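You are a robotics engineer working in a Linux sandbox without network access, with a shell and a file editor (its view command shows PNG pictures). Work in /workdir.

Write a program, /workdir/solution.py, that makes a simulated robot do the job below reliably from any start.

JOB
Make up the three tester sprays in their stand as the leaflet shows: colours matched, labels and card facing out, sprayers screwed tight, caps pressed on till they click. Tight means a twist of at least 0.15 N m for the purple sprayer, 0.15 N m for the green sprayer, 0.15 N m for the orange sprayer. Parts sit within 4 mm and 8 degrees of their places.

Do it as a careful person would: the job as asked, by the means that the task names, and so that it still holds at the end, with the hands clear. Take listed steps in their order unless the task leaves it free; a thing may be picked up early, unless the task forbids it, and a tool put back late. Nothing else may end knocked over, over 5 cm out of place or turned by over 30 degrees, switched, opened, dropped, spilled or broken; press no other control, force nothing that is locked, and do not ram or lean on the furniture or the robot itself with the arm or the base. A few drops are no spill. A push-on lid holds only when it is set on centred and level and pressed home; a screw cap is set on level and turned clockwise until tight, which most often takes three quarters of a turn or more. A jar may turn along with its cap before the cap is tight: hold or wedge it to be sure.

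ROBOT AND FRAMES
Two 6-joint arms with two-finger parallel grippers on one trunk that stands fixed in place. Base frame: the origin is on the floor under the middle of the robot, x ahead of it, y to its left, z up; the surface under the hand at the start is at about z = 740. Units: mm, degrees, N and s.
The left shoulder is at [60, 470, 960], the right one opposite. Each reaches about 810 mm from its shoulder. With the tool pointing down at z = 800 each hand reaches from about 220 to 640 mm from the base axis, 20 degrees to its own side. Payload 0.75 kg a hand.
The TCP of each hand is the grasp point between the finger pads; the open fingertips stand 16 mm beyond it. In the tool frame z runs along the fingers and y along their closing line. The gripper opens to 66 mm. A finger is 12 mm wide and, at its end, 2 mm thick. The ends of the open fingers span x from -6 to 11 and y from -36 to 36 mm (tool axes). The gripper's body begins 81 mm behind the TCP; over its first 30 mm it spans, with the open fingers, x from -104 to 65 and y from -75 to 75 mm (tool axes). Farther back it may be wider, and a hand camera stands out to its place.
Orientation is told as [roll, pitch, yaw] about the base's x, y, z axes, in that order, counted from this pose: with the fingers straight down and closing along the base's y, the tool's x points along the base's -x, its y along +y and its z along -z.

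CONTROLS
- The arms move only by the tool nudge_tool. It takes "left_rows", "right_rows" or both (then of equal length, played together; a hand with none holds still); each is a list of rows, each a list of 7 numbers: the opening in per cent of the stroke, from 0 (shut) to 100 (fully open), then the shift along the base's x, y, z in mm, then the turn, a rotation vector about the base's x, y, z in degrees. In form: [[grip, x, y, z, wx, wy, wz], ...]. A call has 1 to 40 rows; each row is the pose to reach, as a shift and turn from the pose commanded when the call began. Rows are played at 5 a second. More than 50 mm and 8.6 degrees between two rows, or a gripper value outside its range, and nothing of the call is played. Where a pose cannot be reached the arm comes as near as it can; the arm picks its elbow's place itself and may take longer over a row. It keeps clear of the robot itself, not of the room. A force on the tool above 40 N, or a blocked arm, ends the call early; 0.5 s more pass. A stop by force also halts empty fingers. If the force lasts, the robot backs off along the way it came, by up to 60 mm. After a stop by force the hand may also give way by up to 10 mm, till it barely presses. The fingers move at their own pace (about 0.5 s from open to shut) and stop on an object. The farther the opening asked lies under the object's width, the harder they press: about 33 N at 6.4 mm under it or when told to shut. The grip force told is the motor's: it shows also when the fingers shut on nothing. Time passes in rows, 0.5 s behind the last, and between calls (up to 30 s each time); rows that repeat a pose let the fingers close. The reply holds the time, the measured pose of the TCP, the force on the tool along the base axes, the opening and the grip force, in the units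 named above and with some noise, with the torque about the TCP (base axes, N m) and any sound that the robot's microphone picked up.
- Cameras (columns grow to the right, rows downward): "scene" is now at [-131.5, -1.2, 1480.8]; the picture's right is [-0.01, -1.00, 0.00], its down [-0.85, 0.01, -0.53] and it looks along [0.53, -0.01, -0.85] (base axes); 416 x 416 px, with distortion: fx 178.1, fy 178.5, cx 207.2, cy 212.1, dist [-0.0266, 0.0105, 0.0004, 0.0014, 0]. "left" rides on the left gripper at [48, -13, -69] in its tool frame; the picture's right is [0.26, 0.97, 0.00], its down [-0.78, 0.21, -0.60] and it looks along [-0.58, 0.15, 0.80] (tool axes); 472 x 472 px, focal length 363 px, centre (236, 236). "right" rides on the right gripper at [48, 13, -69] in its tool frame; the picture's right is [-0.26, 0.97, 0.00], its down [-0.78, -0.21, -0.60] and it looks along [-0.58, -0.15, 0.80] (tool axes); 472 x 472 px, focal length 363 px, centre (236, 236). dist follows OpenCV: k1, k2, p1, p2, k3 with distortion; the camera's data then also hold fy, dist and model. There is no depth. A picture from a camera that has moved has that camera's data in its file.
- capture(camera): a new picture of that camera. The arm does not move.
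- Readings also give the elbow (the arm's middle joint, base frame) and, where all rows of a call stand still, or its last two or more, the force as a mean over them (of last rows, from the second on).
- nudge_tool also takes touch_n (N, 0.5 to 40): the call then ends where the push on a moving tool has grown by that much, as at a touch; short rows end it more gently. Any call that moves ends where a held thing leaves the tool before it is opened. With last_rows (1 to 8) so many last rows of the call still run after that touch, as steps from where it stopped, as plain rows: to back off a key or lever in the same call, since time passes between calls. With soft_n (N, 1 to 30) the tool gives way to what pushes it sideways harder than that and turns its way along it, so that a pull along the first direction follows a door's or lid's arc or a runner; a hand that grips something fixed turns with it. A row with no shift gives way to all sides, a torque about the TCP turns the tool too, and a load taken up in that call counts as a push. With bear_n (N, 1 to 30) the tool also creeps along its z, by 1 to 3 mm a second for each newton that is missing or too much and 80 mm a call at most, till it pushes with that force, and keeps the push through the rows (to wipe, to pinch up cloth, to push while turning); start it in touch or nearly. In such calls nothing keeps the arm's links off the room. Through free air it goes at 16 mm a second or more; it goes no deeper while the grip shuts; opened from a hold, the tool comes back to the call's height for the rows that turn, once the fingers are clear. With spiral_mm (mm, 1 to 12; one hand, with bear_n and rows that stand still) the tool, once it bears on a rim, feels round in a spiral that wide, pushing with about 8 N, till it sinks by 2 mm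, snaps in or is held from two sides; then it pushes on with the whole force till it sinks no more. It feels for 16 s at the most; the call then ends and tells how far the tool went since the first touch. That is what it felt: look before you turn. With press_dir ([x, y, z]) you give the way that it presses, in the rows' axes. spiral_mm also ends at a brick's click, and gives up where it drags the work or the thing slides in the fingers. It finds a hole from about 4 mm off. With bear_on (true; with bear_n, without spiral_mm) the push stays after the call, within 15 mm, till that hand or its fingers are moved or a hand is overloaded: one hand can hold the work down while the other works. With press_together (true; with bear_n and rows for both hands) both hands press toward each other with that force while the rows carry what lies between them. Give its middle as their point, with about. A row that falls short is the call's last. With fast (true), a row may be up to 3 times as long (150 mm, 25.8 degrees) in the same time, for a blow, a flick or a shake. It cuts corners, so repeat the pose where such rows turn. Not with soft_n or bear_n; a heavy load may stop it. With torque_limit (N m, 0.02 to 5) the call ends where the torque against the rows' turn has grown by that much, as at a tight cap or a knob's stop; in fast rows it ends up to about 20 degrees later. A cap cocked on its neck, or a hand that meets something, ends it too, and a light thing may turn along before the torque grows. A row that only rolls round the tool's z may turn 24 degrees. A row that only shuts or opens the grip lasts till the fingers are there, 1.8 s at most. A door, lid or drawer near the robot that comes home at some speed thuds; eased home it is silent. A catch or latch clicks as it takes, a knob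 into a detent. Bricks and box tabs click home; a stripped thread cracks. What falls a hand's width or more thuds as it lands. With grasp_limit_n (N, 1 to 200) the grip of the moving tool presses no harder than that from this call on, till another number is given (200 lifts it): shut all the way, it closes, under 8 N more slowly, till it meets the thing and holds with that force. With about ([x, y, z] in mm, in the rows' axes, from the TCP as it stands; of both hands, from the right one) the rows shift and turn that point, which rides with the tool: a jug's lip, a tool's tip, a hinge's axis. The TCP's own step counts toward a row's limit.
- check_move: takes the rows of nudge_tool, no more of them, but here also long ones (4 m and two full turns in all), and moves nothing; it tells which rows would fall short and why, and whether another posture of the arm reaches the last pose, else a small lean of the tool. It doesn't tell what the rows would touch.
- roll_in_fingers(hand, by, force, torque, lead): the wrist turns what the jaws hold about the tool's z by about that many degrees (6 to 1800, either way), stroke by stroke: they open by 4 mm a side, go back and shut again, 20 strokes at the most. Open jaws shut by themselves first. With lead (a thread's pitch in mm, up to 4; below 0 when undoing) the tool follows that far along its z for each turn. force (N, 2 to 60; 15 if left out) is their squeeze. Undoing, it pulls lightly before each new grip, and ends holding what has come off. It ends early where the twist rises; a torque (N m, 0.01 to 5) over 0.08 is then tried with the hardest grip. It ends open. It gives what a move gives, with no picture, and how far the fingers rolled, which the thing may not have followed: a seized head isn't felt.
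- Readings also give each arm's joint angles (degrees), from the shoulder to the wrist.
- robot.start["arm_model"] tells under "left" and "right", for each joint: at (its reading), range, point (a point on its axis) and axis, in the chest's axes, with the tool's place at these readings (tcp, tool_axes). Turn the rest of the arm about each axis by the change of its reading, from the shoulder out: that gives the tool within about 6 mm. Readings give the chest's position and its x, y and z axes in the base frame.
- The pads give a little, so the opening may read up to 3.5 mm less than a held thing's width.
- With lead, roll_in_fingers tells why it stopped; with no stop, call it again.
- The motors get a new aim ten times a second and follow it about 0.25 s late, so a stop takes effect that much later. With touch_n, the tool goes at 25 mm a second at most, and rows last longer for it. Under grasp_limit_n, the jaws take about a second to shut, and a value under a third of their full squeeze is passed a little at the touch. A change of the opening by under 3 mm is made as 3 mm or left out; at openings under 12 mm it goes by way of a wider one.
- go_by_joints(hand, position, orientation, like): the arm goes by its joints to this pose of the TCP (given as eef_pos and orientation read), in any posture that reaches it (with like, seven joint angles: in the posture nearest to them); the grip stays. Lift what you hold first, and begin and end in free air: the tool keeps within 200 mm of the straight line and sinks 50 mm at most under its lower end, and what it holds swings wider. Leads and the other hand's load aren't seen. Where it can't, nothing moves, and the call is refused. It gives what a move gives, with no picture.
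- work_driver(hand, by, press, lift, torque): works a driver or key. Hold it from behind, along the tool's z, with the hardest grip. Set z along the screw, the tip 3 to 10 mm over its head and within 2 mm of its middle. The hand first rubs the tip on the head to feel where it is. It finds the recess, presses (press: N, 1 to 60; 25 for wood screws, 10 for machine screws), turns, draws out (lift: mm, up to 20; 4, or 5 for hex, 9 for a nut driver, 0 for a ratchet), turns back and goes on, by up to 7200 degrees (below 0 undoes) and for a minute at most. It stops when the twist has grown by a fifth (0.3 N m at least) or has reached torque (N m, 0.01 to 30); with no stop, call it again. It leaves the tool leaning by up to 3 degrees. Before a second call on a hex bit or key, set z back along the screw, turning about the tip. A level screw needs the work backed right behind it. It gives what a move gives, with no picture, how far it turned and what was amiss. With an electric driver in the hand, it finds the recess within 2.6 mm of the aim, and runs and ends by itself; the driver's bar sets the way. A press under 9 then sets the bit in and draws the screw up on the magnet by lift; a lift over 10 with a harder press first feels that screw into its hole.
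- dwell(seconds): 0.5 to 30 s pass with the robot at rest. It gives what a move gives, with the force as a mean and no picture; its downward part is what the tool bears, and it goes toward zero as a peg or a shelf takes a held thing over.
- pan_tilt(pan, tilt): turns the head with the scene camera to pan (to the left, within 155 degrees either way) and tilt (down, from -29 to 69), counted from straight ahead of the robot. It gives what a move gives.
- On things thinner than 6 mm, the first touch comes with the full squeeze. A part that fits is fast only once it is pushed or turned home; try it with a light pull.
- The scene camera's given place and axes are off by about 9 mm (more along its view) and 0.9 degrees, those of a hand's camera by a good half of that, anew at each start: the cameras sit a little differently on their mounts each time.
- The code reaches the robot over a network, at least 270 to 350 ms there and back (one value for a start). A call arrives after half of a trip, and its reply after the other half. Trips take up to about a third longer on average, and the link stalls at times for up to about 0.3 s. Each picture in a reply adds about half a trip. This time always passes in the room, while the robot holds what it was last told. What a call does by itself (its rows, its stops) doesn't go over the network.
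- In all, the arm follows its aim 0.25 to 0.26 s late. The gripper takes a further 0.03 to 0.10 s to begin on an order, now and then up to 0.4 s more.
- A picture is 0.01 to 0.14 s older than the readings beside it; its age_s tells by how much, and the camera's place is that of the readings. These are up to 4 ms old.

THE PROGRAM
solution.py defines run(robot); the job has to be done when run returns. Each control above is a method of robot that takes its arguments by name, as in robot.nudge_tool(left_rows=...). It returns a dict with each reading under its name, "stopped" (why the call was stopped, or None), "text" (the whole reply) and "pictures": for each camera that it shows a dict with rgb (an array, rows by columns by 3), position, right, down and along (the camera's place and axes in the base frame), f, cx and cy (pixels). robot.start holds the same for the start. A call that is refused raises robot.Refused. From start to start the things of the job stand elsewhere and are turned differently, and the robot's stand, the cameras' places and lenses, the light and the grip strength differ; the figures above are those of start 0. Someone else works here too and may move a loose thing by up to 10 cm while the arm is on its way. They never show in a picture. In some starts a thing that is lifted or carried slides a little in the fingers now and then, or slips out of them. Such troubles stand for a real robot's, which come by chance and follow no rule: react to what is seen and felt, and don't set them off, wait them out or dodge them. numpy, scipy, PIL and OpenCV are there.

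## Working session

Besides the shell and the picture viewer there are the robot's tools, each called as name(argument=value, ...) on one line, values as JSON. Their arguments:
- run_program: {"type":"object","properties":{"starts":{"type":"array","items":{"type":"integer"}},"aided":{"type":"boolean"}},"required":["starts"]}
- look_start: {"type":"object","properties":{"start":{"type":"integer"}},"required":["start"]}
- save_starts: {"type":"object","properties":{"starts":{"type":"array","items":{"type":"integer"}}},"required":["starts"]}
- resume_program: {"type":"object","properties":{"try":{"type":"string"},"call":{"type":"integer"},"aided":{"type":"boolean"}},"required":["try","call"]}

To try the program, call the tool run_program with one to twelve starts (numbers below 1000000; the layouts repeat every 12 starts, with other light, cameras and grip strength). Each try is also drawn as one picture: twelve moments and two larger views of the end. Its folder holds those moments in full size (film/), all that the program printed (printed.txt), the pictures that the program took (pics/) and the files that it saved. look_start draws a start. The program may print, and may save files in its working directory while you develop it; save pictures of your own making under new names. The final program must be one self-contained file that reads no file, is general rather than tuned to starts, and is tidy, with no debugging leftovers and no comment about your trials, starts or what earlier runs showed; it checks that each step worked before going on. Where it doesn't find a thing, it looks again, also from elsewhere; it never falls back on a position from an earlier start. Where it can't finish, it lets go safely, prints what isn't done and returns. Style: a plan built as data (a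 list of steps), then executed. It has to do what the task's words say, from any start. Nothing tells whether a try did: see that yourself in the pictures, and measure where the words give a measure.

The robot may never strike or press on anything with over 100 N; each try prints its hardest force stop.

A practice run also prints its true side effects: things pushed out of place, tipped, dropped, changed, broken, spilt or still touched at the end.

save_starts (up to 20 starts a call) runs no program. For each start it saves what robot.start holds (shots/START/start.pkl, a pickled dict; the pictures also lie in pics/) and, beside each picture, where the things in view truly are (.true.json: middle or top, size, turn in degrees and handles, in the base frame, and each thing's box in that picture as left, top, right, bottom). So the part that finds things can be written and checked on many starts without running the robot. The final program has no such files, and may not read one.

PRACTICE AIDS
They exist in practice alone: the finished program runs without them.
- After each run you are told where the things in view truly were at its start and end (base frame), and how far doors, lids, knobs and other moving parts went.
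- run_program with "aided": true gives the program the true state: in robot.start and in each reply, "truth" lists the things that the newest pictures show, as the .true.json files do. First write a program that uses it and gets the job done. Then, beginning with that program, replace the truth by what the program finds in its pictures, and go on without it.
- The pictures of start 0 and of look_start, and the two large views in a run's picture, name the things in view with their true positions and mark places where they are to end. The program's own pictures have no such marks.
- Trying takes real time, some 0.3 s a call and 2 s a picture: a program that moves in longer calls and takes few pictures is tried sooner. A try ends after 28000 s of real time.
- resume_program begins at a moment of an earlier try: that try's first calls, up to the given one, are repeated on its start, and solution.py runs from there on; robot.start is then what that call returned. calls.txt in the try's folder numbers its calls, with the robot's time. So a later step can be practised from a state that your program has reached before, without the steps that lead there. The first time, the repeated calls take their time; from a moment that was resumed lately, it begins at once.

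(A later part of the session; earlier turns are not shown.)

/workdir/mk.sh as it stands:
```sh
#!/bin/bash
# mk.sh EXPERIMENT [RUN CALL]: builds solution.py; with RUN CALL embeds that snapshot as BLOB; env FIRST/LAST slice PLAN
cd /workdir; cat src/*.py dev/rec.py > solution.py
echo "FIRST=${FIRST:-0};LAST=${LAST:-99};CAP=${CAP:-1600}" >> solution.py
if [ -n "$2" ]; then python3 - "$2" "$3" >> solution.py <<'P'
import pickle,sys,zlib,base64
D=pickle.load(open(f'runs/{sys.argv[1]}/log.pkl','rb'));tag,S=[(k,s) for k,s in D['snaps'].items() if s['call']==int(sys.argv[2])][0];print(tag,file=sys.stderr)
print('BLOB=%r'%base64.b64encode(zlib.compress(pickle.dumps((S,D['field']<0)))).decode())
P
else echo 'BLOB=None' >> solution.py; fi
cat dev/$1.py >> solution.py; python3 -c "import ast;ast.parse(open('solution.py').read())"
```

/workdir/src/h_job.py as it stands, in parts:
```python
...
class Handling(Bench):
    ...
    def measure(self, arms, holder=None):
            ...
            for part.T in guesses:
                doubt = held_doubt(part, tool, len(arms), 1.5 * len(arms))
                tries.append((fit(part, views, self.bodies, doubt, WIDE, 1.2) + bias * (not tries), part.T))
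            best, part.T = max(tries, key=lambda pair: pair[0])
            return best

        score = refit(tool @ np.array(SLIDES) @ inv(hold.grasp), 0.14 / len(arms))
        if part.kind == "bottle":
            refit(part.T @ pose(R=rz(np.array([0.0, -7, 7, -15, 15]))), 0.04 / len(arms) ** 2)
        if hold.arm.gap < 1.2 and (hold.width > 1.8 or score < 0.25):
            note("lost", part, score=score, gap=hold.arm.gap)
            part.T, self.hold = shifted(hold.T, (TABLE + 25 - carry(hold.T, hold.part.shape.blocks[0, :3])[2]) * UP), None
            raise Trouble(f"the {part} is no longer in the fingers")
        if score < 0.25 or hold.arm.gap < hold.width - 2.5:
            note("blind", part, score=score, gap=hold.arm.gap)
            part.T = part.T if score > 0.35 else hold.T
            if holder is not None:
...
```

```bash
cd /workdir; grep -v " down " runs/021_start79/out.txt | cut -c1-190 | head -30; grep -n "^==" runs/019_start73/out.txt | head -4; FIRST=3 LAST=1 CAP=450 ./mk.sh full 019_start81 189
```

```text
[212] locate orange bottle score=0.17 TRUE mine-[  91.4 -111.4  116.8] tilt 90/23.8 yaw 50/-62
[223] spotted bottle 
[232] locate orange bottle score=0.44 TRUE mine-[ 2.1  0.7 -0.2] tilt 90/89.6 yaw 50/-91
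== 232 place bottle 0 t=508
[232] route orange bottle cost=13.36 hand=left lean=50.00 to=[350.   0. 740.] TRUE mine-[ 2.1  0.7 -0.2] tilt 90/89.6 yaw 50/-91
[237] approach orange bottle score=0.69 latest=0.72 n=84 moved=[-0.5 -0.3  2.8 -0.7 -1.4  0.4] TRUE mine-[1.3 0.4 2.1] tilt 90/90.4 yaw 50/-90
[243] measure orange bottle k=1 score=0.70 both=0 moved=[ 6.7 -2.6 -4.8  2.2  8.  -1.3] shift=[0. 0. 0.] gap=20.90 TRUE mine-[0.9 1.5 3. ] tilt 90/98.3 yaw -128/-87
[249] measure orange bottle k=1 score=0.59 both=0 moved=[ 0.1  2.3  7.2 -0.5 -6.9  2.4] shift=[0. 0. 0.] gap=20.90 TRUE mine-[0.2 0.5 1.1] tilt 7/7.1 yaw -179/179
[253] measure orange bottle k=0 score=0.65 both=0 moved=[ 0.2 -0.1 -0.2 -0.9  0.2 -0.8] shift=[0. 0. 0.] gap=20.90 TRUE mine-[-0.   0.8  1.7] tilt 0/0.3 yaw -178/-179
[261] measure orange bottle k=0 score=0.68 both=0 moved=[-0.1  0.   0.2  1.3 -0.   1. ] shift=[0. 0. 0.] gap=20.90 TRUE mine-[-0.  -0.2  1.3] tilt 1/0.5 yaw -179/178
[261] seated orange bottle miss=[ 1.2 -2.6  1.3] TRUE mine-[-0.  -0.2  1.3] tilt 1/0.5 yaw -179/178
[266] put orange bottle score=0.60 off=[ 2.5 -1.7  0.9] lean=0.19 TRUE mine-[1.6 0.1 0.9] tilt 0/0.2 yaw -179/179
[266] route orange bottle cost=6.02 hand=right lean=10.00 to=[ 550.7 -135.7  746. ] TRUE mine-[1.6 0.1 0.9] tilt 0/0.2 yaw -179/179
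[272] approach orange bottle score=0.65 latest=0.57 n=136 moved=[-0.1 -0.9 -1.  -0.2 -0.1  3.1] TRUE mine-[ 1.5 -0.6 -0. ] tilt 0/0.0 yaw -179/-178
[280] measure orange bottle k=1 score=0.29 both=0 moved=[ 7.6 -0.  -1.5  3.1 -0.2 17.7] shift=[0. 0. 0.] gap=20.20 TRUE mine-[ 0.4 -0.2  0.8] tilt 1/0.1 yaw 155/164
[284] measure orange bottle k=1 score=0.64 both=[0.61, 0.66] moved=[-0.4 -0.2  0.2  2.7 -0.3 14.7] shift=[-0.   0.5 -0.4] gap=20.20 TRUE mine-[ 1.  -0.4 -0.1] tilt 0/0.4 yaw -99/-105
[290] measure orange bottle k=1 score=0.84 both=[0.76, 0.65] moved=[ 0.8  1.1 -0.5 -1.7  0.3 -5.8] shift=[ 0.   0.1 -0.3] gap=20.20 TRUE mine-[ 0.8 -0.3  0.8] tilt 0/0.4 yaw -84/-84
[296] measure orange bottle k=0 score=0.77 both=[0.7, 0.6] moved=[ 1.5  1.6 -0.6 -1.2  0.8 -1.2] shift=[ 0.4  0.  -0.3] gap=20.20 TRUE mine-[ 0.1 -1.2  0.3] tilt 0/1.0 yaw -89/-89
[296] seated orange bottle miss=[-0.6  0.1  0.6] TRUE mine-[ 0.1 -1.2  0.3] tilt 0/1.0 yaw -89/-89
[301] put orange bottle score=0.63 off=[-0.1  0.   1.3] lean=0.64 TRUE mine-[ 0.  -1.5  1.3] tilt 0/0.6 yaw -89/-89
== 301 place bottle 2 t=652
2:== 64 survey t=120
9:== 89 recovered t=196
12:== 95 make_room sprayer 2 t=214
25:== 128 place bottle 0 t=274189 recovered
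```

resume_program(try="019_start81", call=189, aided=true)

```text
start 81: the program ran to its end; ended at 680 s after 123 calls; force stops 0; side effects: none; picture: runs/022_start81/film.png
truly, at the start (base frame, mm): lavender tester bottle middle [321.0, 213.0, 786.0], turned 33.0 degrees; purple scent cartridge middle [526.0, -186.0, 749.0], turned 96.0 degrees; lime tester bottle middle [624.0, 130.0, 786.0], turned 51.0 degrees; sandal tester bottle middle [347.0, 46.0, 786.0], turned 126.0 degrees; orange scent cartridge middle [401.0, -280.0, 762.0], turned 113.0 degrees; tester card middle [449.0, -60.0, 772.0], turned -90.0 degrees; purple sprayer middle [642.0, -176.0, 756.0], turned -68.0 degrees; purple spray cap middle [518.0, 187.0, 752.0], turned -179.0 degrees; green sprayer middle [408.0, -145.0, 756.0], turned 67.0 degrees; green spray cap middle [511.0, 132.0, 752.0], turned -11.0 degrees; orange sprayer middle [677.0, -332.0, 756.0], turned -147.0 degrees; orange spray cap middle [448.0, 52.0, 752.0], turned -131.0 degrees; trial floor cleaner bottle middle [465.0, 360.0, 813.0], turned -55.0 degrees; trial bathroom cleaner bottle middle [545.0, 360.0, 813.0], turned 80.0 degrees; trial toilet cleaner bottle middle [630.0, 356.0, 815.0], turned -115.0 degrees
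truly, at the end (base frame, mm): lavender tester bottle middle [551.0, 14.0, 792.0], turned -90.0 degrees; purple scent cartridge middle [526.0, -186.0, 749.0], turned 96.0 degrees; lime tester bottle middle [551.0, -59.0, 792.0], turned -90.0 degrees; green scent cartridge middle [489.0, -122.0, 762.0], turned -174.0 degrees; sandal tester bottle middle [550.0, -134.0, 792.0], turned -89.0 degrees; orange scent cartridge middle [401.0, -280.0, 762.0], turned 113.0 degrees; tester card middle [451.0, -58.0, 772.0], turned -90.0 degrees; purple sprayer middle [642.0, -176.0, 756.0], turned -68.0 degrees; purple spray cap middle [518.0, 187.0, 752.0], turned -179.0 degrees; green sprayer middle [408.0, -145.0, 756.0], turned 67.0 degrees; green spray cap middle [511.0, 132.0, 752.0], turned -11.0 degrees; orange sprayer middle [677.0, -332.0, 756.0], turned -147.0 degrees; orange spray cap middle [448.0, 52.0, 752.0], turned -131.0 degrees; trial floor cleaner bottle middle [465.0, 360.0, 813.0], turned -55.0 degrees; trial toilet cleaner price card middle [452.0, 492.0, 770.0], turned -90.0 degrees; trial floor cleaner price card middle [452.0, 584.0, 770.0], turned -90.0 degrees
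UNDONE [] setbacks 0
```

```bash
cd /workdir; sed -i 's/np.array(\[0.0, -7, 7, -15, 15\])/np.array([0.0, -8, 8, -16, 16, -24, 24])/' src/h_job.py; python3 dev/sm.py 022 | cut -c1-600; grep -n "^==" runs/019_start73/out.txt | sed -n 5,6p; FIRST=3 LAST=1 CAP=450 ./mk.sh full 019_start74 174
```

```text
/022_start81 [196]locate orange bottle score=0.04 [205]spotted bottle [213]locate bottle score=0.68 [222]bcost:r70 slid1 slid1 slid1 slid1 m6 [270]identified orange bottle TRUE [270]obott:r20 m4
30:== 150 recovered t=318
53:== 225 place bottle 2 t=459174 recovered
```

resume_program(try="019_start74", call=174, aided=true)

```text
start 74: the program ran to its end; ended at 778 s after 182 calls; force stops 0; side effects: none; picture: runs/023_start74/film.png
truly, at the start (base frame, mm): lavender tester bottle middle [520.0, 157.0, 786.0], turned 71.0 degrees; purple scent cartridge middle [404.0, -147.0, 762.0], turned 154.0 degrees; lime tester bottle middle [604.0, 134.0, 786.0], turned 86.0 degrees; green scent cartridge middle [656.0, -155.0, 762.0], turned 81.0 degrees; sandal tester bottle middle [417.0, 142.0, 786.0], turned 108.0 degrees; orange scent cartridge middle [510.0, -390.0, 762.0], turned -168.0 degrees; tester card middle [449.0, -60.0, 772.0], turned -90.0 degrees; purple sprayer middle [478.0, -201.0, 756.0], turned 148.0 degrees; purple spray cap middle [360.0, -40.0, 752.0], turned 103.0 degrees; green sprayer middle [675.0, -352.0, 756.0], turned -125.0 degrees; green spray cap middle [493.0, 57.0, 752.0], turned 172.0 degrees; orange sprayer middle [360.0, -95.0, 756.0], turned 179.0 degrees; orange spray cap middle [372.0, 45.0, 752.0], turned -164.0 degrees; trial floor cleaner bottle middle [465.0, 360.0, 813.0], turned -55.0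 degrees; trial bathroom cleaner bottle middle [545.0, 360.0, 813.0], turned 80.0 degrees
truly, at the end (base frame, mm): lavender tester bottle middle [551.0, 14.0, 792.0], turned -89.0 degrees; purple scent cartridge middle [404.0, -147.0, 762.0], turned 154.0 degrees; lime tester bottle middle [551.0, -59.0, 792.0], turned -89.0 degrees; green scent cartridge middle [656.0, -155.0, 762.0], turned 81.0 degrees; sandal tester bottle middle [551.0, -136.0, 792.0], turned -91.0 degrees; orange scent cartridge middle [510.0, -390.0, 762.0], turned -168.0 degrees; tester card middle [449.0, -60.0, 772.0], turned -90.0 degrees; purple sprayer middle [478.0, -201.0, 756.0], turned 148.0 degrees; purple spray cap middle [360.0, -43.0, 752.0], turned 103.0 degrees; green sprayer middle [675.0, -352.0, 756.0], turned -125.0 degrees; green spray cap middle [493.0, 57.0, 752.0], turned 172.0 degrees; orange sprayer middle [360.0, -95.0, 756.0], turned 179.0 degrees; orange spray cap middle [293.0, 100.0, 752.0], turned 159.0 degrees; trial floor cleaner bottle middle [465.0, 360.0, 813.0], turned -55.0 degrees; trial toilet cleaner price card middle [452.0, 492.0, 770.0], turned -90.0 degrees; trial floor cleaner price card middle [452.0, 584.0, 770.0], turned -90.0 degrees
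UNDONE [] setbacks 0
```

```bash
cd /workdir; python3 dev/sm.py 023 | cut -c1-700; grep -v " down " runs/022_start81/out.txt | cut -c1-190 | sed -n 4,16p; FIRST=3 LAST=1 CAP=450 ./mk.sh full 019_start73 150
```

```text
/023_start74 [181]locate green bottle score=0.14 [191]spotted bottle [198]locate green bottle score=0.71 [198]gbott:l90 [200]suspect orange cap TRUE m4 [233]locate orange cap score=0.00 [243]spotted orange cap TRUE [254]locate orange cap score=0.90 [254]gbott:r60 slid1 m4 [288]obott:l0 ap0.42 slid1 m4 [317]obott:r10 m4
== 213 place bottle 0 t=462
[222] route bottle cost=9.37 hand=right lean=70.00 to=[350.  80. 740.]
[226] approach bottle score=0.75 latest=0.73 n=123 moved=[ 0.1 -0.7 -1.3 -1.  -2.3 -0. ]
[232] measure bottle k=0 score=0.53 both=0 moved=[-2.3  1.7 -3.  -0.6 -3.  -1.1] shift=[0. 0. 0.] gap=20.90
[237] measure bottle k=1 score=0.74 both=0 moved=[-1.5 -2.1  4.  -2.6  2.4  2.4] shift=[0. 0. 0.] gap=20.90
[240] measure bottle k=1 score=0.70 both=0 moved=[ -0.2  -0.8  -1.6 -12.7  -0.9   5. ] shift=[0. 0. 0.] gap=20.70
[248] measure bottle k=1 score=0.78 both=0 moved=[ 0.1  1.3  0.4 12.6  0.3 -5.2] shift=[0. 0. 0.] gap=20.70
[251] measure bottle k=0 score=0.70 both=0 moved=[ 0.3 -0.4  1.3 -3.9  0.7  1.6] shift=[0. 0. 0.] gap=20.70
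[255] measure bottle k=1 score=0.64 both=0 moved=[-0.3 -0.2 -1.8 -6.8 -1.   2.6] shift=[0. 0. 0.] gap=20.70
[255] seated bottle miss=[-0.8 -0.9  0.6]
[260] put bottle score=0.56 off=[0.2 0.4 0. ] lean=0.62
[270] identified orange bottle  TRUE mine-[-4.3 -3.6  0. ] tilt 0/0.6 yaw -175/-172
[270] route orange bottle cost=6.39 hand=right lean=20.00 to=[ 543.3 -140.3  746. ] TRUE mine-[-4.3 -3.6  0. ] tilt 0/0.6 yaw -175/-172150 recovered
```

resume_program(try="019_start73", call=150, aided=true)

```text
start 73: the program ran to its end; ended at 709 s after 179 calls; force stops 0; side effects: none; picture: runs/024_start73/film.png
truly, at the start (base frame, mm): lavender tester bottle middle [610.0, 178.0, 786.0], turned -99.0 degrees; purple scent cartridge middle [389.0, 5.0, 762.0], turned 111.0 degrees; lime tester bottle middle [452.0, 224.0, 786.0], turned -125.0 degrees; green scent cartridge middle [332.0, -119.0, 762.0], turned -30.0 degrees; sandal tester bottle middle [529.0, 141.0, 786.0], turned -134.0 degrees; orange scent cartridge middle [611.0, -398.0, 762.0], turned 72.0 degrees; tester card middle [449.0, -60.0, 772.0], turned -90.0 degrees; purple sprayer middle [641.0, -269.0, 756.0], turned 26.0 degrees; purple spray cap middle [455.0, -150.0, 752.0], turned 111.0 degrees; green sprayer middle [498.0, -386.0, 756.0], turned 143.0 degrees; green spray cap middle [685.0, 229.0, 752.0], turned -114.0 degrees; orange sprayer middle [564.0, -76.0, 783.0], turned 83.0 degrees; orange spray cap middle [444.0, -204.0, 752.0], turned -27.0 degrees; trial floor cleaner bottle middle [465.0, 360.0, 813.0], turned -55.0 degrees; trial bathroom cleaner bottle middle [545.0, 360.0, 813.0], turned 80.0 degrees
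truly, at the end (base frame, mm): lavender tester bottle middle [550.0, 16.0, 792.0], turned -91.0 degrees; purple scent cartridge middle [389.0, 5.0, 762.0], turned 111.0 degrees; lime tester bottle middle [549.0, -59.0, 792.0], turned -90.0 degrees; green scent cartridge middle [332.0, -119.0, 762.0], turned -30.0 degrees; sandal tester bottle middle [551.0, -135.0, 792.0], turned -92.0 degrees; orange scent cartridge middle [611.0, -398.0, 762.0], turned 72.0 degrees; tester card middle [449.0, -60.0, 772.0], turned -90.0 degrees; purple sprayer middle [641.0, -269.0, 756.0], turned 26.0 degrees; purple spray cap middle [455.0, -150.0, 752.0], turned 111.0 degrees; green sprayer middle [498.0, -386.0, 756.0], turned 143.0 degrees; green spray cap middle [685.0, 229.0, 752.0], turned -114.0 degrees; orange sprayer middle [249.0, -107.0, 756.0], turned 30.0 degrees; orange spray cap middle [444.0, -204.0, 752.0], turned -27.0 degrees; trial floor cleaner bottle middle [465.0, 360.0, 813.0], turned -55.0 degrees; trial toilet cleaner price card middle [452.0, 492.0, 770.0], turned -90.0 degrees; trial floor cleaner price card middle [452.0, 584.0, 770.0], turned -90.0 degrees
UNDONE [] setbacks 0
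```

```bash
cd /workdir; ./mk.sh full; rm -rf bak/src_025; cp -r src bak/src_025; df -h /workdir | tail -1
```

```text
/dev/vda        252G  6.1G   76G   8% /
```

run_program(starts=[96,97,98,99,100,101,102,103,104,105,106,107], aided=true)

```text
start 96: the program ran to its end; ended at 2041 s after 1056 calls; force stops 0; side effects: none; picture: runs/025_start96/film.png
truly, at the start (base frame, mm): lavender tester bottle middle [491.0, 128.0, 786.0], turned -134.0 degrees; purple scent cartridge middle [634.0, -178.0, 762.0], turned -17.0 degrees; lime tester bottle middle [613.0, 231.0, 786.0], turned 11.0 degrees; green scent cartridge middle [434.0, -248.0, 762.0], turned 145.0 degrees; sandal tester bottle middle [399.0, 222.0, 786.0], turned 84.0 degrees; orange scent cartridge middle [649.0, 50.0, 762.0], turned -148.0 degrees; tester card middle [449.0, -60.0, 772.0], turned -90.0 degrees; purple sprayer middle [381.0, -147.0, 756.0], turned -90.0 degrees; purple spray cap middle [428.0, 46.0, 752.0], turned -85.0 degrees; green sprayer middle [506.0, -419.0, 756.0], turned 109.0 degrees; green spray cap middle [332.0, 37.0, 752.0], turned 60.0 degrees; orange sprayer middle [481.0, -164.0, 756.0], turned -145.0 degrees; orange spray cap middle [311.0, -34.0, 752.0], turned -178.0 degrees; trial floor cleaner bottle middle [465.0, 360.0, 813.0], turned -55.0 degrees; trial bathroom cleaner bottle middle [545.0, 360.0, 813.0], turned 80.0 degrees; trial toilet cleaner bottle middle [630.0, 356.0, 815.0], turned -115.0 degrees
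truly, at the end (base frame, mm): lavender tester bottle middle [550.0, 15.0, 792.0], turned -93.0 degrees; lime tester bottle middle [550.0, -60.0, 792.0], turned -91.0 degrees; sandal tester bottle middle [549.0, -135.0, 792.0], turned -90.0 degrees; tester card middle [600.0, -59.0, 852.0], turned -90.0 degrees; purple sprayer middle [550.0, 15.0, 819.0], turned 1.0 degrees; purple spray cap middle [550.0, 15.0, 863.0], turned -39.0 degrees; green sprayer middle [550.0, -60.0, 819.0], turned -5.0 degrees; green spray cap middle [550.0, -60.0, 863.0], turned 46.0 degrees; orange sprayer middle [549.0, -135.0, 819.0], turned 4.0 degrees; orange spray cap middle [549.0, -135.0, 863.0], turned 150.0 degrees; trial floor cleaner bottle middle [465.0, 360.0, 813.0], turned -55.0 degrees; trial toilet cleaner price card middle [452.0, 492.0, 770.0], turned -90.0 degrees; trial floor cleaner price card middle [452.0, 584.0, 770.0], turned -90.0 degrees; trial bathroom cleaner bottle middle [545.0, 360.0, 813.0], turned 80.0 degrees; trial bathroom cleaner price card middle [452.0, 676.0, 770.0], turned -90.0 degrees; trial toilet cleaner bottle middle [630.0, 356.0, 815.0], turned -115.0 degrees
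UNDONE [] setbacks 1

start 97: the program ran to its end; ended at 2573 s after 1304 calls; force stops 0; side effects: none; picture: runs/025_start97/film.png
truly, at the start (base frame, mm): lavender tester bottle middle [610.0, 178.0, 786.0], turned -99.0 degrees; purple scent cartridge middle [389.0, 5.0, 762.0], turned 111.0 degrees; lime tester bottle middle [451.0, 224.0, 786.0], turned -125.0 degrees; green scent cartridge middle [332.0, -119.0, 762.0], turned -30.0 degrees; sandal tester bottle middle [529.0, 142.0, 786.0], turned -134.0 degrees; orange scent cartridge middle [611.0, -398.0, 762.0], turned 72.0 degrees; tester card middle [449.0, -60.0, 772.0], turned -90.0 degrees; purple sprayer middle [641.0, -269.0, 756.0], turned 26.0 degrees; purple spray cap middle [455.0, -150.0, 752.0], turned 111.0 degrees; green sprayer middle [498.0, -386.0, 756.0], turned 143.0 degrees; green spray cap middle [685.0, 229.0, 752.0], turned -114.0 degrees; orange sprayer middle [564.0, -76.0, 783.0], turned 83.0 degrees; orange spray cap middle [444.0, -204.0, 752.0], turned -27.0 degrees; trial floor cleaner bottle middle [465.0, 360.0, 813.0], turned -55.0 degrees; trial bathroom cleaner bottle middle [545.0, 360.0, 813.0], turned 80.0 degrees
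truly, at the end (base frame, mm): lavender tester bottle middle [550.0, 14.0, 792.0], turned -91.0 degrees; lime tester bottle middle [551.0, -59.0, 792.0], turned -90.0 degrees; sandal tester bottle middle [550.0, -135.0, 792.0], turned -93.0 degrees; tester card middle [602.0, -59.0, 852.0], turned -90.0 degrees; purple sprayer middle [550.0, 14.0, 819.0], turned -16.0 degrees; purple spray cap middle [550.0, 14.0, 863.0], turned 66.0 degrees; green sprayer middle [551.0, -59.0, 819.0], turned 1.0 degrees; green spray cap middle [551.0, -59.0, 863.0], turned -174.0 degrees; orange sprayer middle [550.0, -135.0, 819.0], turned 35.0 degrees; orange spray cap middle [550.0, -135.0, 863.0], turned 1.0 degrees; trial floor cleaner bottle middle [465.0, 360.0, 813.0], turned -55.0 degrees; trial toilet cleaner price card middle [452.0, 492.0, 770.0], turned -90.0 degrees; trial floor cleaner price card middle [452.0, 584.0, 770.0], turned -90.0 degrees; trial bathroom cleaner bottle middle [545.0, 360.0, 813.0], turned 80.0 degrees; trial bathroom cleaner price card middle [452.0, 676.0, 770.0], turned -90.0 degrees; trial toilet cleaner bottle middle [630.0, 356.0, 815.0], turned -115.0 degrees
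UNDONE [] setbacks 3

start 98: the program ran to its end; ended at 2114 s after 1129 calls; force stops 0; side effects: none; picture: runs/025_start98/film.png
truly, at the start (base frame, mm): lavender tester bottle middle [520.0, 157.0, 786.0], turned 71.0 degrees; purple scent cartridge middle [404.0, -147.0, 762.0], turned 154.0 degrees; lime tester bottle middle [604.0, 134.0, 786.0], turned 86.0 degrees; green scent cartridge middle [656.0, -155.0, 762.0], turned 81.0 degrees; sandal tester bottle middle [417.0, 142.0, 786.0], turned 108.0 degrees; orange scent cartridge middle [510.0, -390.0, 762.0], turned -168.0 degrees; tester card middle [449.0, -60.0, 772.0], turned -90.0 degrees; purple sprayer middle [478.0, -201.0, 756.0], turned 148.0 degrees; purple spray cap middle [360.0, -40.0, 752.0], turned 103.0 degrees; green sprayer middle [675.0, -352.0, 756.0], turned -125.0 degrees; green spray cap middle [493.0, 57.0, 752.0], turned 172.0 degrees; orange sprayer middle [360.0, -95.0, 756.0], turned 179.0 degrees; orange spray cap middle [372.0, 45.0, 752.0], turned -164.0 degrees; trial floor cleaner bottle middle [465.0, 360.0, 813.0], turned -55.0 degrees; trial bathroom cleaner bottle middle [545.0, 360.0, 813.0], turned 80.0 degrees; trial toilet cleaner bottle middle [630.0, 356.0, 815.0], turned -115.0 degrees
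truly, at the end (base frame, mm): lavender tester bottle middle [550.0, 15.0, 792.0], turned -93.0 degrees; lime tester bottle middle [550.0, -59.0, 792.0], turned -91.0 degrees; sandal tester bottle middle [549.0, -134.0, 792.0], turned -91.0 degrees; tester card middle [601.0, -59.0, 852.0], turned -90.0 degrees; purple sprayer middle [550.0, 15.0, 819.0], turned -6.0 degrees; purple spray cap middle [550.0, 15.0, 863.0], turned 86.0 degrees; green sprayer middle [550.0, -59.0, 819.0], turned -21.0 degrees; green spray cap middle [550.0, -59.0, 863.0], turned -170.0 degrees; orange sprayer middle [549.0, -134.0, 819.0], turned -1.0 degrees; orange spray cap middle [549.0, -134.0, 863.0], turned -174.0 degrees; trial floor cleaner bottle middle [465.0, 360.0, 813.0], turned -55.0 degrees; trial toilet cleaner price card middle [452.0, 492.0, 770.0], turned -90.0 degrees; trial floor cleaner price card middle [452.0, 584.0, 770.0], turned -90.0 degrees; trial bathroom cleaner bottle middle [545.0, 360.0, 813.0], turned 80.0 degrees; trial bathroom cleaner price card middle [452.0, 676.0, 770.0], turned -90.0 degrees; trial toilet cleaner bottle middle [630.0, 356.0, 815.0], turned -115.0 degrees
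UNDONE [] setbacks 1

start 99: the program ran to its end; ended at 2275 s after 1161 calls; force stops 0; side effects: none; picture: runs/025_start99/film.png
truly, at the start (base frame, mm): lavender tester bottle middle [304.0, -175.0, 786.0], turned -141.0 degrees; purple scent cartridge middle [488.0, 48.0, 762.0], turned -64.0 degrees; lime tester bottle middle [603.0, 7.0, 786.0], turned 102.0 degrees; green scent cartridge middle [620.0, -270.0, 762.0], turned -64.0 degrees; sandal tester bottle middle [326.0, -46.0, 786.0], turned 67.0 degrees; orange scent cartridge middle [301.0, -273.0, 762.0], turned -111.0 degrees; tester card middle [399.0, -110.0, 772.0], turned -90.0 degrees; purple sprayer middle [416.0, -231.0, 756.0], turned -16.0 degrees; purple spray cap middle [579.0, 101.0, 752.0], turned 89.0 degrees; green sprayer middle [666.0, -175.0, 776.0], turned 136.0 degrees; green spray cap middle [405.0, 25.0, 752.0], turned 118.0 degrees; orange sprayer middle [601.0, -142.0, 756.0], turned 153.0 degrees; orange spray cap middle [395.0, 112.0, 752.0], turned 129.0 degrees; trial floor cleaner bottle middle [415.0, 310.0, 813.0], turned -55.0 degrees; trial bathroom cleaner bottle middle [495.0, 310.0, 813.0], turned 80.0 degrees; trial toilet cleaner bottle middle [580.0, 306.0, 815.0], turned -115.0 degrees
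truly, at the end (base frame, mm): lavender tester bottle middle [500.0, -35.0, 792.0], turned -93.0 degrees; lime tester bottle middle [500.0, -110.0, 792.0], turned -92.0 degrees; sandal tester bottle middle [501.0, -184.0, 792.0], turned -90.0 degrees; tester card middle [551.0, -109.0, 852.0], turned -90.0 degrees; purple sprayer middle [500.0, -35.0, 819.0], turned -42.0 degrees; purple spray cap middle [500.0, -35.0, 863.0], turned 74.0 degrees; green sprayer middle [500.0, -110.0, 819.0], turned -2.0 degrees; green spray cap middle [500.0, -110.0, 863.0], turned 99.0 degrees; orange sprayer middle [501.0, -184.0, 819.0], turned 32.0 degrees; orange spray cap middle [501.0, -184.0, 863.0], turned 142.0 degrees; trial toilet cleaner price card middle [402.0, 442.0, 770.0], turned -90.0 degrees; trial floor cleaner price card middle [402.0, 534.0, 770.0], turned -90.0 degrees; trial floor cleaner bottle middle [415.0, 310.0, 813.0], turned -55.0 degrees; trial bathroom cleaner price card middle [402.0, 626.0, 770.0], turned -90.0 degrees; trial bathroom cleaner bottle middle [495.0, 310.0, 813.0], turned 80.0 degrees; trial disinfectant price card middle [404.0, 718.0, 770.0], turned -90.0 degrees
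UNDONE [] setbacks 1

start 100: the program ran to its end; ended at 2155 s after 1125 calls; force stops 0; side effects: none; picture: runs/025_start100/film.png
truly, at the start (base frame, mm): lavender tester bottle middle [473.0, 133.0, 786.0], turned -168.0 degrees; purple scent cartridge middle [319.0, -49.0, 762.0], turned -128.0 degrees; lime tester bottle middle [694.0, 225.0, 786.0], turned -108.0 degrees; green scent cartridge middle [600.0, -317.0, 762.0], turned 22.0 degrees; sandal tester bottle middle [581.0, 72.0, 786.0], turned 106.0 degrees; orange scent cartridge middle [572.0, -197.0, 749.0], turned -97.0 degrees; tester card middle [399.0, -60.0, 772.0], turned -90.0 degrees; purple sprayer middle [399.0, -155.0, 756.0], turned -2.0 degrees; purple spray cap middle [326.0, 43.0, 752.0], turned -103.0 degrees; green sprayer middle [518.0, -206.0, 760.0], turned -37.0 degrees; green spray cap middle [461.0, 225.0, 752.0], turned 156.0 degrees; orange sprayer middle [484.0, -23.0, 781.0], turned 90.0 degrees; orange spray cap middle [514.0, 242.0, 752.0], turned 163.0 degrees; trial floor cleaner bottle middle [415.0, 360.0, 813.0], turned -55.0 degrees; trial bathroom cleaner bottle middle [495.0, 360.0, 813.0], turned 80.0 degrees
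truly, at the end (base frame, mm): lavender tester bottle middle [500.0, 15.0, 792.0], turned -91.0 degrees; lime tester bottle middle [500.0, -60.0, 792.0], turned -93.0 degrees; sandal tester bottle middle [500.0, -135.0, 792.0], turned -92.0 degrees; tester card middle [551.0, -59.0, 852.0], turned -90.0 degrees; purple sprayer middle [500.0, 15.0, 819.0], turned -37.0 degrees; purple spray cap middle [500.0, 15.0, 863.0], turned -88.0 degrees; green sprayer middle [500.0, -60.0, 819.0], turned 8.0 degrees; green spray cap middle [500.0, -60.0, 863.0], turned 78.0 degrees; orange sprayer middle [500.0, -135.0, 819.0], turned -135.0 degrees; orange spray cap middle [500.0, -135.0, 863.0], turned 84.0 degrees; trial floor cleaner bottle middle [415.0, 360.0, 813.0], turned -55.0 degrees; trial toilet cleaner price card middle [402.0, 492.0, 770.0], turned -90.0 degrees; trial floor cleaner price card middle [402.0, 584.0, 770.0], turned -90.0 degrees; trial bathroom cleaner bottle middle [495.0, 360.0, 813.0], turned 80.0 degrees; trial bathroom cleaner price card middle [402.0, 676.0, 770.0], turned -90.0 degrees; trial toilet cleaner bottle middle [580.0, 356.0, 815.0], turned -115.0 degrees
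UNDONE [] setbacks 3

start 101: the program ran to its end; ended at 2017 s after 1058 calls; force stops 0; side effects: none; picture: runs/025_start101/film.png
truly, at the start (base frame, mm): lavender tester bottle middle [360.0, -48.0, 786.0], turned 97.0 degrees; purple scent cartridge middle [450.0, -151.0, 762.0], turned 91.0 degrees; lime tester bottle middle [683.0, 262.0, 786.0], turned -129.0 degrees; green scent cartridge middle [580.0, -204.0, 749.0], turned 166.0 degrees; sandal tester bottle middle [512.0, 101.0, 786.0], turned -86.0 degrees; orange scent cartridge middle [612.0, 92.0, 762.0], turned -60.0 degrees; tester card middle [449.0, -60.0, 772.0], turned -90.0 degrees; purple sprayer middle [354.0, -218.0, 756.0], turned 32.0 degrees; purple spray cap middle [545.0, 186.0, 752.0], turned 142.0 degrees; green sprayer middle [586.0, -352.0, 793.0], turned 170.0 degrees; green spray cap middle [482.0, 229.0, 752.0], turned 112.0 degrees; orange sprayer middle [381.0, -332.0, 756.0], turned -56.0 degrees; orange spray cap middle [459.0, 128.0, 752.0], turned -179.0 degrees; trial floor cleaner bottle middle [465.0, 360.0, 813.0], turned -55.0 degrees; trial bathroom cleaner bottle middle [545.0, 360.0, 813.0], turned 80.0 degrees
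truly, at the end (base frame, mm): lavender tester bottle middle [550.0, 15.0, 792.0], turned -93.0 degrees; lime tester bottle middle [551.0, -60.0, 792.0], turned -91.0 degrees; sandal tester bottle middle [550.0, -135.0, 792.0], turned -93.0 degrees; tester card middle [600.0, -59.0, 852.0], turned -90.0 degrees; purple sprayer middle [550.0, 15.0, 819.0], turned -4.0 degrees; purple spray cap middle [550.0, 15.0, 863.0], turned 92.0 degrees; green sprayer middle [551.0, -60.0, 819.0], turned 7.0 degrees; green spray cap middle [551.0, -60.0, 863.0], turned 34.0 degrees; orange sprayer middle [550.0, -135.0, 819.0], turned 49.0 degrees; orange spray cap middle [550.0, -135.0, 863.0], turned -165.0 degrees; trial floor cleaner bottle middle [465.0, 360.0, 813.0], turned -55.0 degrees; trial toilet cleaner price card middle [452.0, 492.0, 770.0], turned -90.0 degrees; trial floor cleaner price card middle [452.0, 584.0, 770.0], turned -90.0 degrees; trial bathroom cleaner bottle middle [545.0, 360.0, 813.0], turned 80.0 degrees; trial bathroom cleaner price card middle [452.0, 676.0, 770.0], turned -90.0 degrees; trial toilet cleaner bottle middle [630.0, 356.0, 815.0], turned -115.0 degrees
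UNDONE [] setbacks 0

start 102: the program ran to its end; ended at 3612 s after 1600 calls; force stops 0; side effects: none; picture: runs/025_start102/film.png
truly, at the start (base frame, mm): lavender tester bottle middle [381.0, 191.0, 786.0], turned 25.0 degrees; purple scent cartridge middle [585.0, -221.0, 762.0], turned 88.0 degrees; lime tester bottle middle [762.0, 279.0, 786.0], turned 96.0 degrees; green scent cartridge middle [498.0, -126.0, 762.0], turned 38.0 degrees; sandal tester bottle middle [530.0, 173.0, 786.0], turned -146.0 degrees; orange scent cartridge middle [416.0, -163.0, 762.0], turned 42.0 degrees; tester card middle [449.0, -60.0, 772.0], turned -90.0 degrees; purple sprayer middle [650.0, -117.0, 756.0], turned -90.0 degrees; purple spray cap middle [424.0, 72.0, 752.0], turned 37.0 degrees; green sprayer middle [408.0, -320.0, 756.0], turned -102.0 degrees; green spray cap middle [353.0, -99.0, 752.0], turned -156.0 degrees; orange sprayer middle [348.0, -41.0, 756.0], turned -8.0 degrees; orange spray cap middle [478.0, 258.0, 752.0], turned 7.0 degrees; trial floor cleaner bottle middle [465.0, 360.0, 813.0], turned -55.0 degrees; trial bathroom cleaner bottle middle [545.0, 360.0, 813.0], turned 80.0 degrees; trial toilet cleaner bottle middle [630.0, 356.0, 815.0], turned -115.0 degrees
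truly, at the end (base frame, mm): lavender tester bottle middle [551.0, 14.0, 792.0], turned -90.0 degrees; lime tester bottle middle [765.0, 309.0, 760.0], turned -77.0 degrees; green scent cartridge middle [498.0, -126.0, 762.0], turned 38.0 degrees; sandal tester bottle middle [550.0, -135.0, 792.0], turned -93.0 degrees; tester card middle [496.0, -47.0, 744.0], turned -90.0 degrees; purple sprayer middle [551.0, 14.0, 819.0], turned -12.0 degrees; purple spray cap middle [551.0, 14.0, 863.0], turned -5.0 degrees; green sprayer middle [408.0, -320.0, 756.0], turned -102.0 degrees; green spray cap middle [353.0, -99.0, 752.0], turned -156.0 degrees; orange sprayer middle [550.0, -135.0, 819.0], turned 73.0 degrees; orange spray cap middle [550.0, -135.0, 863.0], turned -40.0 degrees; trial floor cleaner bottle middle [465.0, 360.0, 813.0], turned -55.0 degrees; trial toilet cleaner price card middle [452.0, 492.0, 770.0], turned -90.0 degrees; trial floor cleaner price card middle [452.0, 584.0, 770.0], turned -90.0 degrees; trial bathroom cleaner bottle middle [545.0, 360.0, 813.0], turned 80.0 degrees; trial bathroom cleaner price card middle [452.0, 676.0, 770.0], turned -90.0 degrees
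UNDONE ['CAPPED'] setbacks 24

start 103: the program ran to its end; ended at 2714 s after 1222 calls; force stops 0; side effects: none; picture: runs/025_start103/film.png
truly, at the start (base frame, mm): lavender tester bottle middle [369.0, 46.0, 786.0], turned -32.0 degrees; purple scent cartridge middle [394.0, -193.0, 762.0], turned 143.0 degrees; lime tester bottle middle [639.0, -10.0, 786.0], turned 17.0 degrees; green scent cartridge middle [476.0, -400.0, 762.0], turned -148.0 degrees; sandal tester bottle middle [528.0, 124.0, 786.0], turned -5.0 degrees; orange scent cartridge middle [659.0, -439.0, 762.0], turned -54.0 degrees; tester card middle [449.0, -60.0, 772.0], turned -90.0 degrees; purple sprayer middle [391.0, -367.0, 756.0], turned 91.0 degrees; purple spray cap middle [508.0, 260.0, 752.0], turned 11.0 degrees; green sprayer middle [306.0, -221.0, 756.0], turned -42.0 degrees; green spray cap middle [498.0, -157.0, 752.0], turned 163.0 degrees; orange sprayer middle [442.0, -302.0, 756.0], turned -78.0 degrees; orange spray cap middle [658.0, 222.0, 752.0], turned 68.0 degrees; trial floor cleaner bottle middle [465.0, 360.0, 813.0], turned -55.0 degrees; trial bathroom cleaner bottle middle [545.0, 360.0, 813.0], turned 80.0 degrees; trial toilet cleaner bottle middle [630.0, 356.0, 815.0], turned -115.0 degrees
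truly, at the end (base frame, mm): lavender tester bottle middle [549.0, 15.0, 792.0], turned -92.0 degrees; lime tester bottle middle [683.0, 1.0, 786.0], turned -14.0 degrees; green scent cartridge middle [476.0, -400.0, 762.0], turned -148.0 degrees; sandal tester bottle middle [550.0, -134.0, 792.0], turned -91.0 degrees; tester card middle [601.0, -60.0, 852.0], turned -90.0 degrees; purple sprayer middle [549.0, 15.0, 819.0], turned 2.0 degrees; purple spray cap middle [549.0, 15.0, 863.0], turned -73.0 degrees; green sprayer middle [306.0, -221.0, 756.0], turned -42.0 degrees; green spray cap middle [498.0, -157.0, 752.0], turned 163.0 degrees; orange sprayer middle [550.0, -134.0, 819.0], turned -38.0 degrees; orange spray cap middle [550.0, -134.0, 863.0], turned -34.0 degrees; trial floor cleaner bottle middle [465.0, 360.0, 813.0], turned -55.0 degrees; trial toilet cleaner price card middle [452.0, 492.0, 770.0], turned -90.0 degrees; trial floor cleaner price card middle [452.0, 584.0, 770.0], turned -90.0 degrees; trial bathroom cleaner bottle middle [545.0, 360.0, 813.0], turned 80.0 degrees; trial bathroom cleaner price card middle [452.0, 676.0, 770.0], turned -90.0 degrees
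UNDONE ['the green bottle is not in its pocket with the label out', 'the green cartridge is not in its bottle', 'the green sprayer is not screwed tight', 'the green cap is not pressed on', 'the green bottle is not seen in its place at the end', 'the green cap is not seen in its place at the end'] setbacks 31

start 104: the program ran to its end; ended at 2567 s after 1352 calls; force stops 0; side effects: none; picture: runs/025_start104/film.png
truly, at the start (base frame, mm): lavender tester bottle middle [444.0, 36.0, 786.0], turned 50.0 degrees; purple scent cartridge middle [595.0, -115.0, 762.0], turned 96.0 degrees; lime tester bottle middle [677.0, 45.0, 786.0], turned -15.0 degrees; green scent cartridge middle [386.0, -333.0, 762.0], turned 26.0 degrees; sandal tester bottle middle [562.0, 97.0, 786.0], turned -100.0 degrees; orange scent cartridge middle [444.0, -255.0, 762.0], turned 127.0 degrees; tester card middle [399.0, -210.0, 772.0], turned -90.0 degrees; purple sprayer middle [590.0, -373.0, 756.0], turned -13.0 degrees; purple spray cap middle [278.0, -222.0, 752.0], turned -167.0 degrees; green sprayer middle [582.0, -330.0, 756.0], turned -18.0 degrees; green spray cap middle [359.0, -104.0, 752.0], turned 67.0 degrees; orange sprayer middle [478.0, -351.0, 756.0], turned -28.0 degrees; orange spray cap middle [291.0, -150.0, 752.0], turned 0.0 degrees; trial disinfectant price card middle [404.0, 618.0, 770.0], turned -90.0 degrees; trial bathroom cleaner price card middle [402.0, 526.0, 770.0], turned -90.0 degrees; trial disinfectant bottle middle [410.0, 745.0, 806.0], turned 40.0 degrees
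truly, at the end (base frame, mm): lavender tester bottle middle [499.0, -135.0, 792.0], turned -92.0 degrees; lime tester bottle middle [500.0, -209.0, 792.0], turned -90.0 degrees; sandal tester bottle middle [500.0, -285.0, 792.0], turned -93.0 degrees; tester card middle [551.0, -210.0, 852.0], turned -90.0 degrees; purple sprayer middle [499.0, -135.0, 819.0], turned -50.0 degrees; purple spray cap middle [499.0, -135.0, 863.0], turned -164.0 degrees; green sprayer middle [500.0, -209.0, 819.0], turned -29.0 degrees; green spray cap middle [500.0, -209.0, 863.0], turned 29.0 degrees; orange sprayer middle [500.0, -285.0, 819.0], turned -177.0 degrees; orange spray cap middle [500.0, -285.0, 863.0], turned -30.0 degrees; trial floor cleaner price card middle [402.0, 434.0, 770.0], turned -90.0 degrees; trial bathroom cleaner price card middle [402.0, 526.0, 770.0], turned -90.0 degrees; trial toilet cleaner price card middle [402.0, 342.0, 770.0], turned -90.0 degrees; trial disinfectant price card middle [404.0, 618.0, 770.0], turned -90.0 degrees; trial floor cleaner bottle middle [415.0, 210.0, 813.0], turned -55.0 degrees; trial bathroom cleaner bottle middle [495.0, 210.0, 813.0], turned 80.0 degrees
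UNDONE [] setbacks 5

start 105: the program ran to its end; ended at 2089 s after 1089 calls; force stops 0; side effects: none; picture: runs/025_start105/film.png
truly, at the start (base frame, mm): lavender tester bottle middle [321.0, 213.0, 786.0], turned 33.0 degrees; purple scent cartridge middle [526.0, -186.0, 749.0], turned 96.0 degrees; lime tester bottle middle [624.0, 130.0, 786.0], turned 51.0 degrees; green scent cartridge middle [489.0, -122.0, 762.0], turned -174.0 degrees; sandal tester bottle middle [347.0, 46.0, 786.0], turned 126.0 degrees; orange scent cartridge middle [401.0, -280.0, 762.0], turned 113.0 degrees; tester card middle [449.0, -60.0, 772.0], turned -90.0 degrees; purple sprayer middle [642.0, -176.0, 756.0], turned -68.0 degrees; purple spray cap middle [518.0, 187.0, 752.0], turned -179.0 degrees; green sprayer middle [408.0, -145.0, 756.0], turned 67.0 degrees; green spray cap middle [511.0, 132.0, 752.0], turned -11.0 degrees; orange sprayer middle [677.0, -332.0, 756.0], turned -147.0 degrees; orange spray cap middle [448.0, 52.0, 752.0], turned -131.0 degrees; trial floor cleaner bottle middle [465.0, 360.0, 813.0], turned -55.0 degrees; trial bathroom cleaner bottle middle [545.0, 360.0, 813.0], turned 80.0 degrees; trial toilet cleaner bottle middle [630.0, 356.0, 815.0], turned -115.0 degrees
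truly, at the end (base frame, mm): lavender tester bottle middle [551.0, 15.0, 792.0], turned -90.0 degrees; lime tester bottle middle [550.0, -60.0, 792.0], turned -93.0 degrees; sandal tester bottle middle [550.0, -135.0, 792.0], turned -93.0 degrees; tester card middle [601.0, -58.0, 852.0], turned -90.0 degrees; purple sprayer middle [551.0, 15.0, 819.0], turned -41.0 degrees; purple spray cap middle [551.0, 15.0, 863.0], turned -136.0 degrees; green sprayer middle [550.0, -60.0, 819.0], turned -33.0 degrees; green spray cap middle [550.0, -60.0, 863.0], turned 27.0 degrees; orange sprayer middle [550.0, -135.0, 819.0], turned 14.0 degrees; orange spray cap middle [550.0, -135.0, 863.0], turned -168.0 degrees; trial floor cleaner bottle middle [465.0, 360.0, 813.0], turned -55.0 degrees; trial toilet cleaner price card middle [452.0, 492.0, 770.0], turned -90.0 degrees; trial floor cleaner price card middle [452.0, 584.0, 770.0], turned -90.0 degrees; trial bathroom cleaner bottle middle [545.0, 360.0, 813.0], turned 80.0 degrees; trial bathroom cleaner price card middle [452.0, 676.0, 770.0], turned -90.0 degrees; trial toilet cleaner bottle middle [630.0, 356.0, 815.0], turned -115.0 degrees
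UNDONE [] setbacks 0

start 106: the program ran to its end; ended at 2103 s after 1063 calls; force stops 0; side effects: none; picture: runs/025_start106/film.png
truly, at the start (base frame, mm): lavender tester bottle middle [516.0, 216.0, 786.0], turned -34.0 degrees; purple scent cartridge middle [588.0, -397.0, 762.0], turned -92.0 degrees; lime tester bottle middle [506.0, 123.0, 786.0], turned 4.0 degrees; green scent cartridge middle [426.0, -418.0, 762.0], turned 90.0 degrees; sandal tester bottle middle [327.0, 126.0, 786.0], turned -37.0 degrees; orange scent cartridge middle [476.0, -374.0, 762.0], turned -112.0 degrees; tester card middle [399.0, -60.0, 772.0], turned -90.0 degrees; purple sprayer middle [486.0, -194.0, 756.0], turned 175.0 degrees; purple spray cap middle [439.0, -114.0, 752.0], turned 145.0 degrees; green sprayer middle [391.0, -267.0, 756.0], turned -79.0 degrees; green spray cap middle [342.0, 16.0, 752.0], turned -104.0 degrees; orange sprayer middle [305.0, -180.0, 756.0], turned -178.0 degrees; orange spray cap middle [391.0, 211.0, 752.0], turned -177.0 degrees; trial floor cleaner bottle middle [415.0, 360.0, 813.0], turned -55.0 degrees; trial bathroom cleaner bottle middle [495.0, 360.0, 813.0], turned 80.0 degrees; tester leaflet middle [714.0, -3.0, 873.0], turned -102.0 degrees
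truly, at the end (base frame, mm): lavender tester bottle middle [500.0, 15.0, 792.0], turned -93.0 degrees; lime tester bottle middle [500.0, -60.0, 792.0], turned -90.0 degrees; sandal tester bottle middle [499.0, -134.0, 792.0], turned -91.0 degrees; tester card middle [551.0, -60.0, 852.0], turned -90.0 degrees; purple sprayer middle [500.0, 15.0, 819.0], turned 5.0 degrees; purple spray cap middle [500.0, 15.0, 863.0], turned -156.0 degrees; green sprayer middle [500.0, -60.0, 819.0], turned 35.0 degrees; green spray cap middle [500.0, -60.0, 863.0], turned -128.0 degrees; orange sprayer middle [499.0, -134.0, 819.0], turned 38.0 degrees; orange spray cap middle [499.0, -134.0, 863.0], turned 79.0 degrees; trial floor cleaner bottle middle [415.0, 360.0, 813.0], turned -55.0 degrees; trial toilet cleaner price card middle [402.0, 492.0, 770.0], turned -90.0 degrees; trial floor cleaner price card middle [402.0, 584.0, 770.0], turned -90.0 degrees; trial bathroom cleaner bottle middle [495.0, 360.0, 813.0], turned 80.0 degrees; trial bathroom cleaner price card middle [402.0, 676.0, 770.0], turned -90.0 degrees; trial toilet cleaner bottle middle [580.0, 356.0, 815.0], turned -115.0 degrees
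UNDONE [] setbacks 4

start 107: the program ran to its end; ended at 2112 s after 1076 calls; force stops 0; side effects: none; picture: runs/025_start107/film.png
truly, at the start (base frame, mm): lavender tester bottle middle [501.0, 169.0, 786.0], turned -169.0 degrees; purple scent cartridge middle [613.0, -364.0, 762.0], turned 170.0 degrees; lime tester bottle middle [544.0, 102.0, 786.0], turned -78.0 degrees; green scent cartridge middle [368.0, -270.0, 762.0], turned -115.0 degrees; sandal tester bottle middle [362.0, 68.0, 786.0], turned -142.0 degrees; tester card middle [399.0, -160.0, 772.0], turned -90.0 degrees; purple sprayer middle [482.0, -547.0, 756.0], turned 0.0 degrees; purple spray cap middle [553.0, 3.0, 752.0], turned -148.0 degrees; green sprayer middle [515.0, -316.0, 759.0], turned -112.0 degrees; orange sprayer middle [280.0, -175.0, 756.0], turned 78.0 degrees; orange spray cap middle [612.0, 142.0, 752.0], turned -108.0 degrees; trial floor cleaner bottle middle [415.0, 260.0, 813.0], turned -55.0 degrees; trial bathroom cleaner bottle middle [495.0, 260.0, 813.0], turned 80.0 degrees; trial toilet cleaner bottle middle [580.0, 256.0, 815.0], turned -115.0 degrees; trial toilet cleaner price card middle [402.0, 392.0, 770.0], turned -90.0 degrees; trial disinfectant bottle middle [665.0, 260.0, 806.0], turned -160.0 degrees
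truly, at the end (base frame, mm): lavender tester bottle middle [501.0, -84.0, 792.0], turned -92.0 degrees; lime tester bottle middle [500.0, -160.0, 792.0], turned -93.0 degrees; sandal tester bottle middle [500.0, -235.0, 792.0], turned -93.0 degrees; tester card middle [551.0, -159.0, 852.0], turned -90.0 degrees; purple sprayer middle [501.0, -84.0, 819.0], turned -30.0 degrees; purple spray cap middle [501.0, -84.0, 863.0], turned -137.0 degrees; green sprayer middle [500.0, -160.0, 819.0], turned -114.0 degrees; green spray cap middle [500.0, -160.0, 863.0], turned 24.0 degrees; orange sprayer middle [500.0, -235.0, 819.0], turned 63.0 degrees; orange spray cap middle [500.0, -235.0, 863.0], turned 100.0 degrees; trial floor cleaner price card middle [402.0, 484.0, 770.0], turned -90.0 degrees; trial toilet cleaner price card middle [402.0, 392.0, 770.0], turned -90.0 degrees; trial bathroom cleaner price card middle [402.0, 576.0, 770.0], turned -90.0 degrees; trial floor cleaner bottle middle [415.0, 260.0, 813.0], turned -55.0 degrees; trial disinfectant price card middle [404.0, 668.0, 770.0], turned -90.0 degrees; trial bathroom cleaner bottle middle [495.0, 260.0, 813.0], turned 80.0 degrees
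UNDONE [] setbacks 0
```

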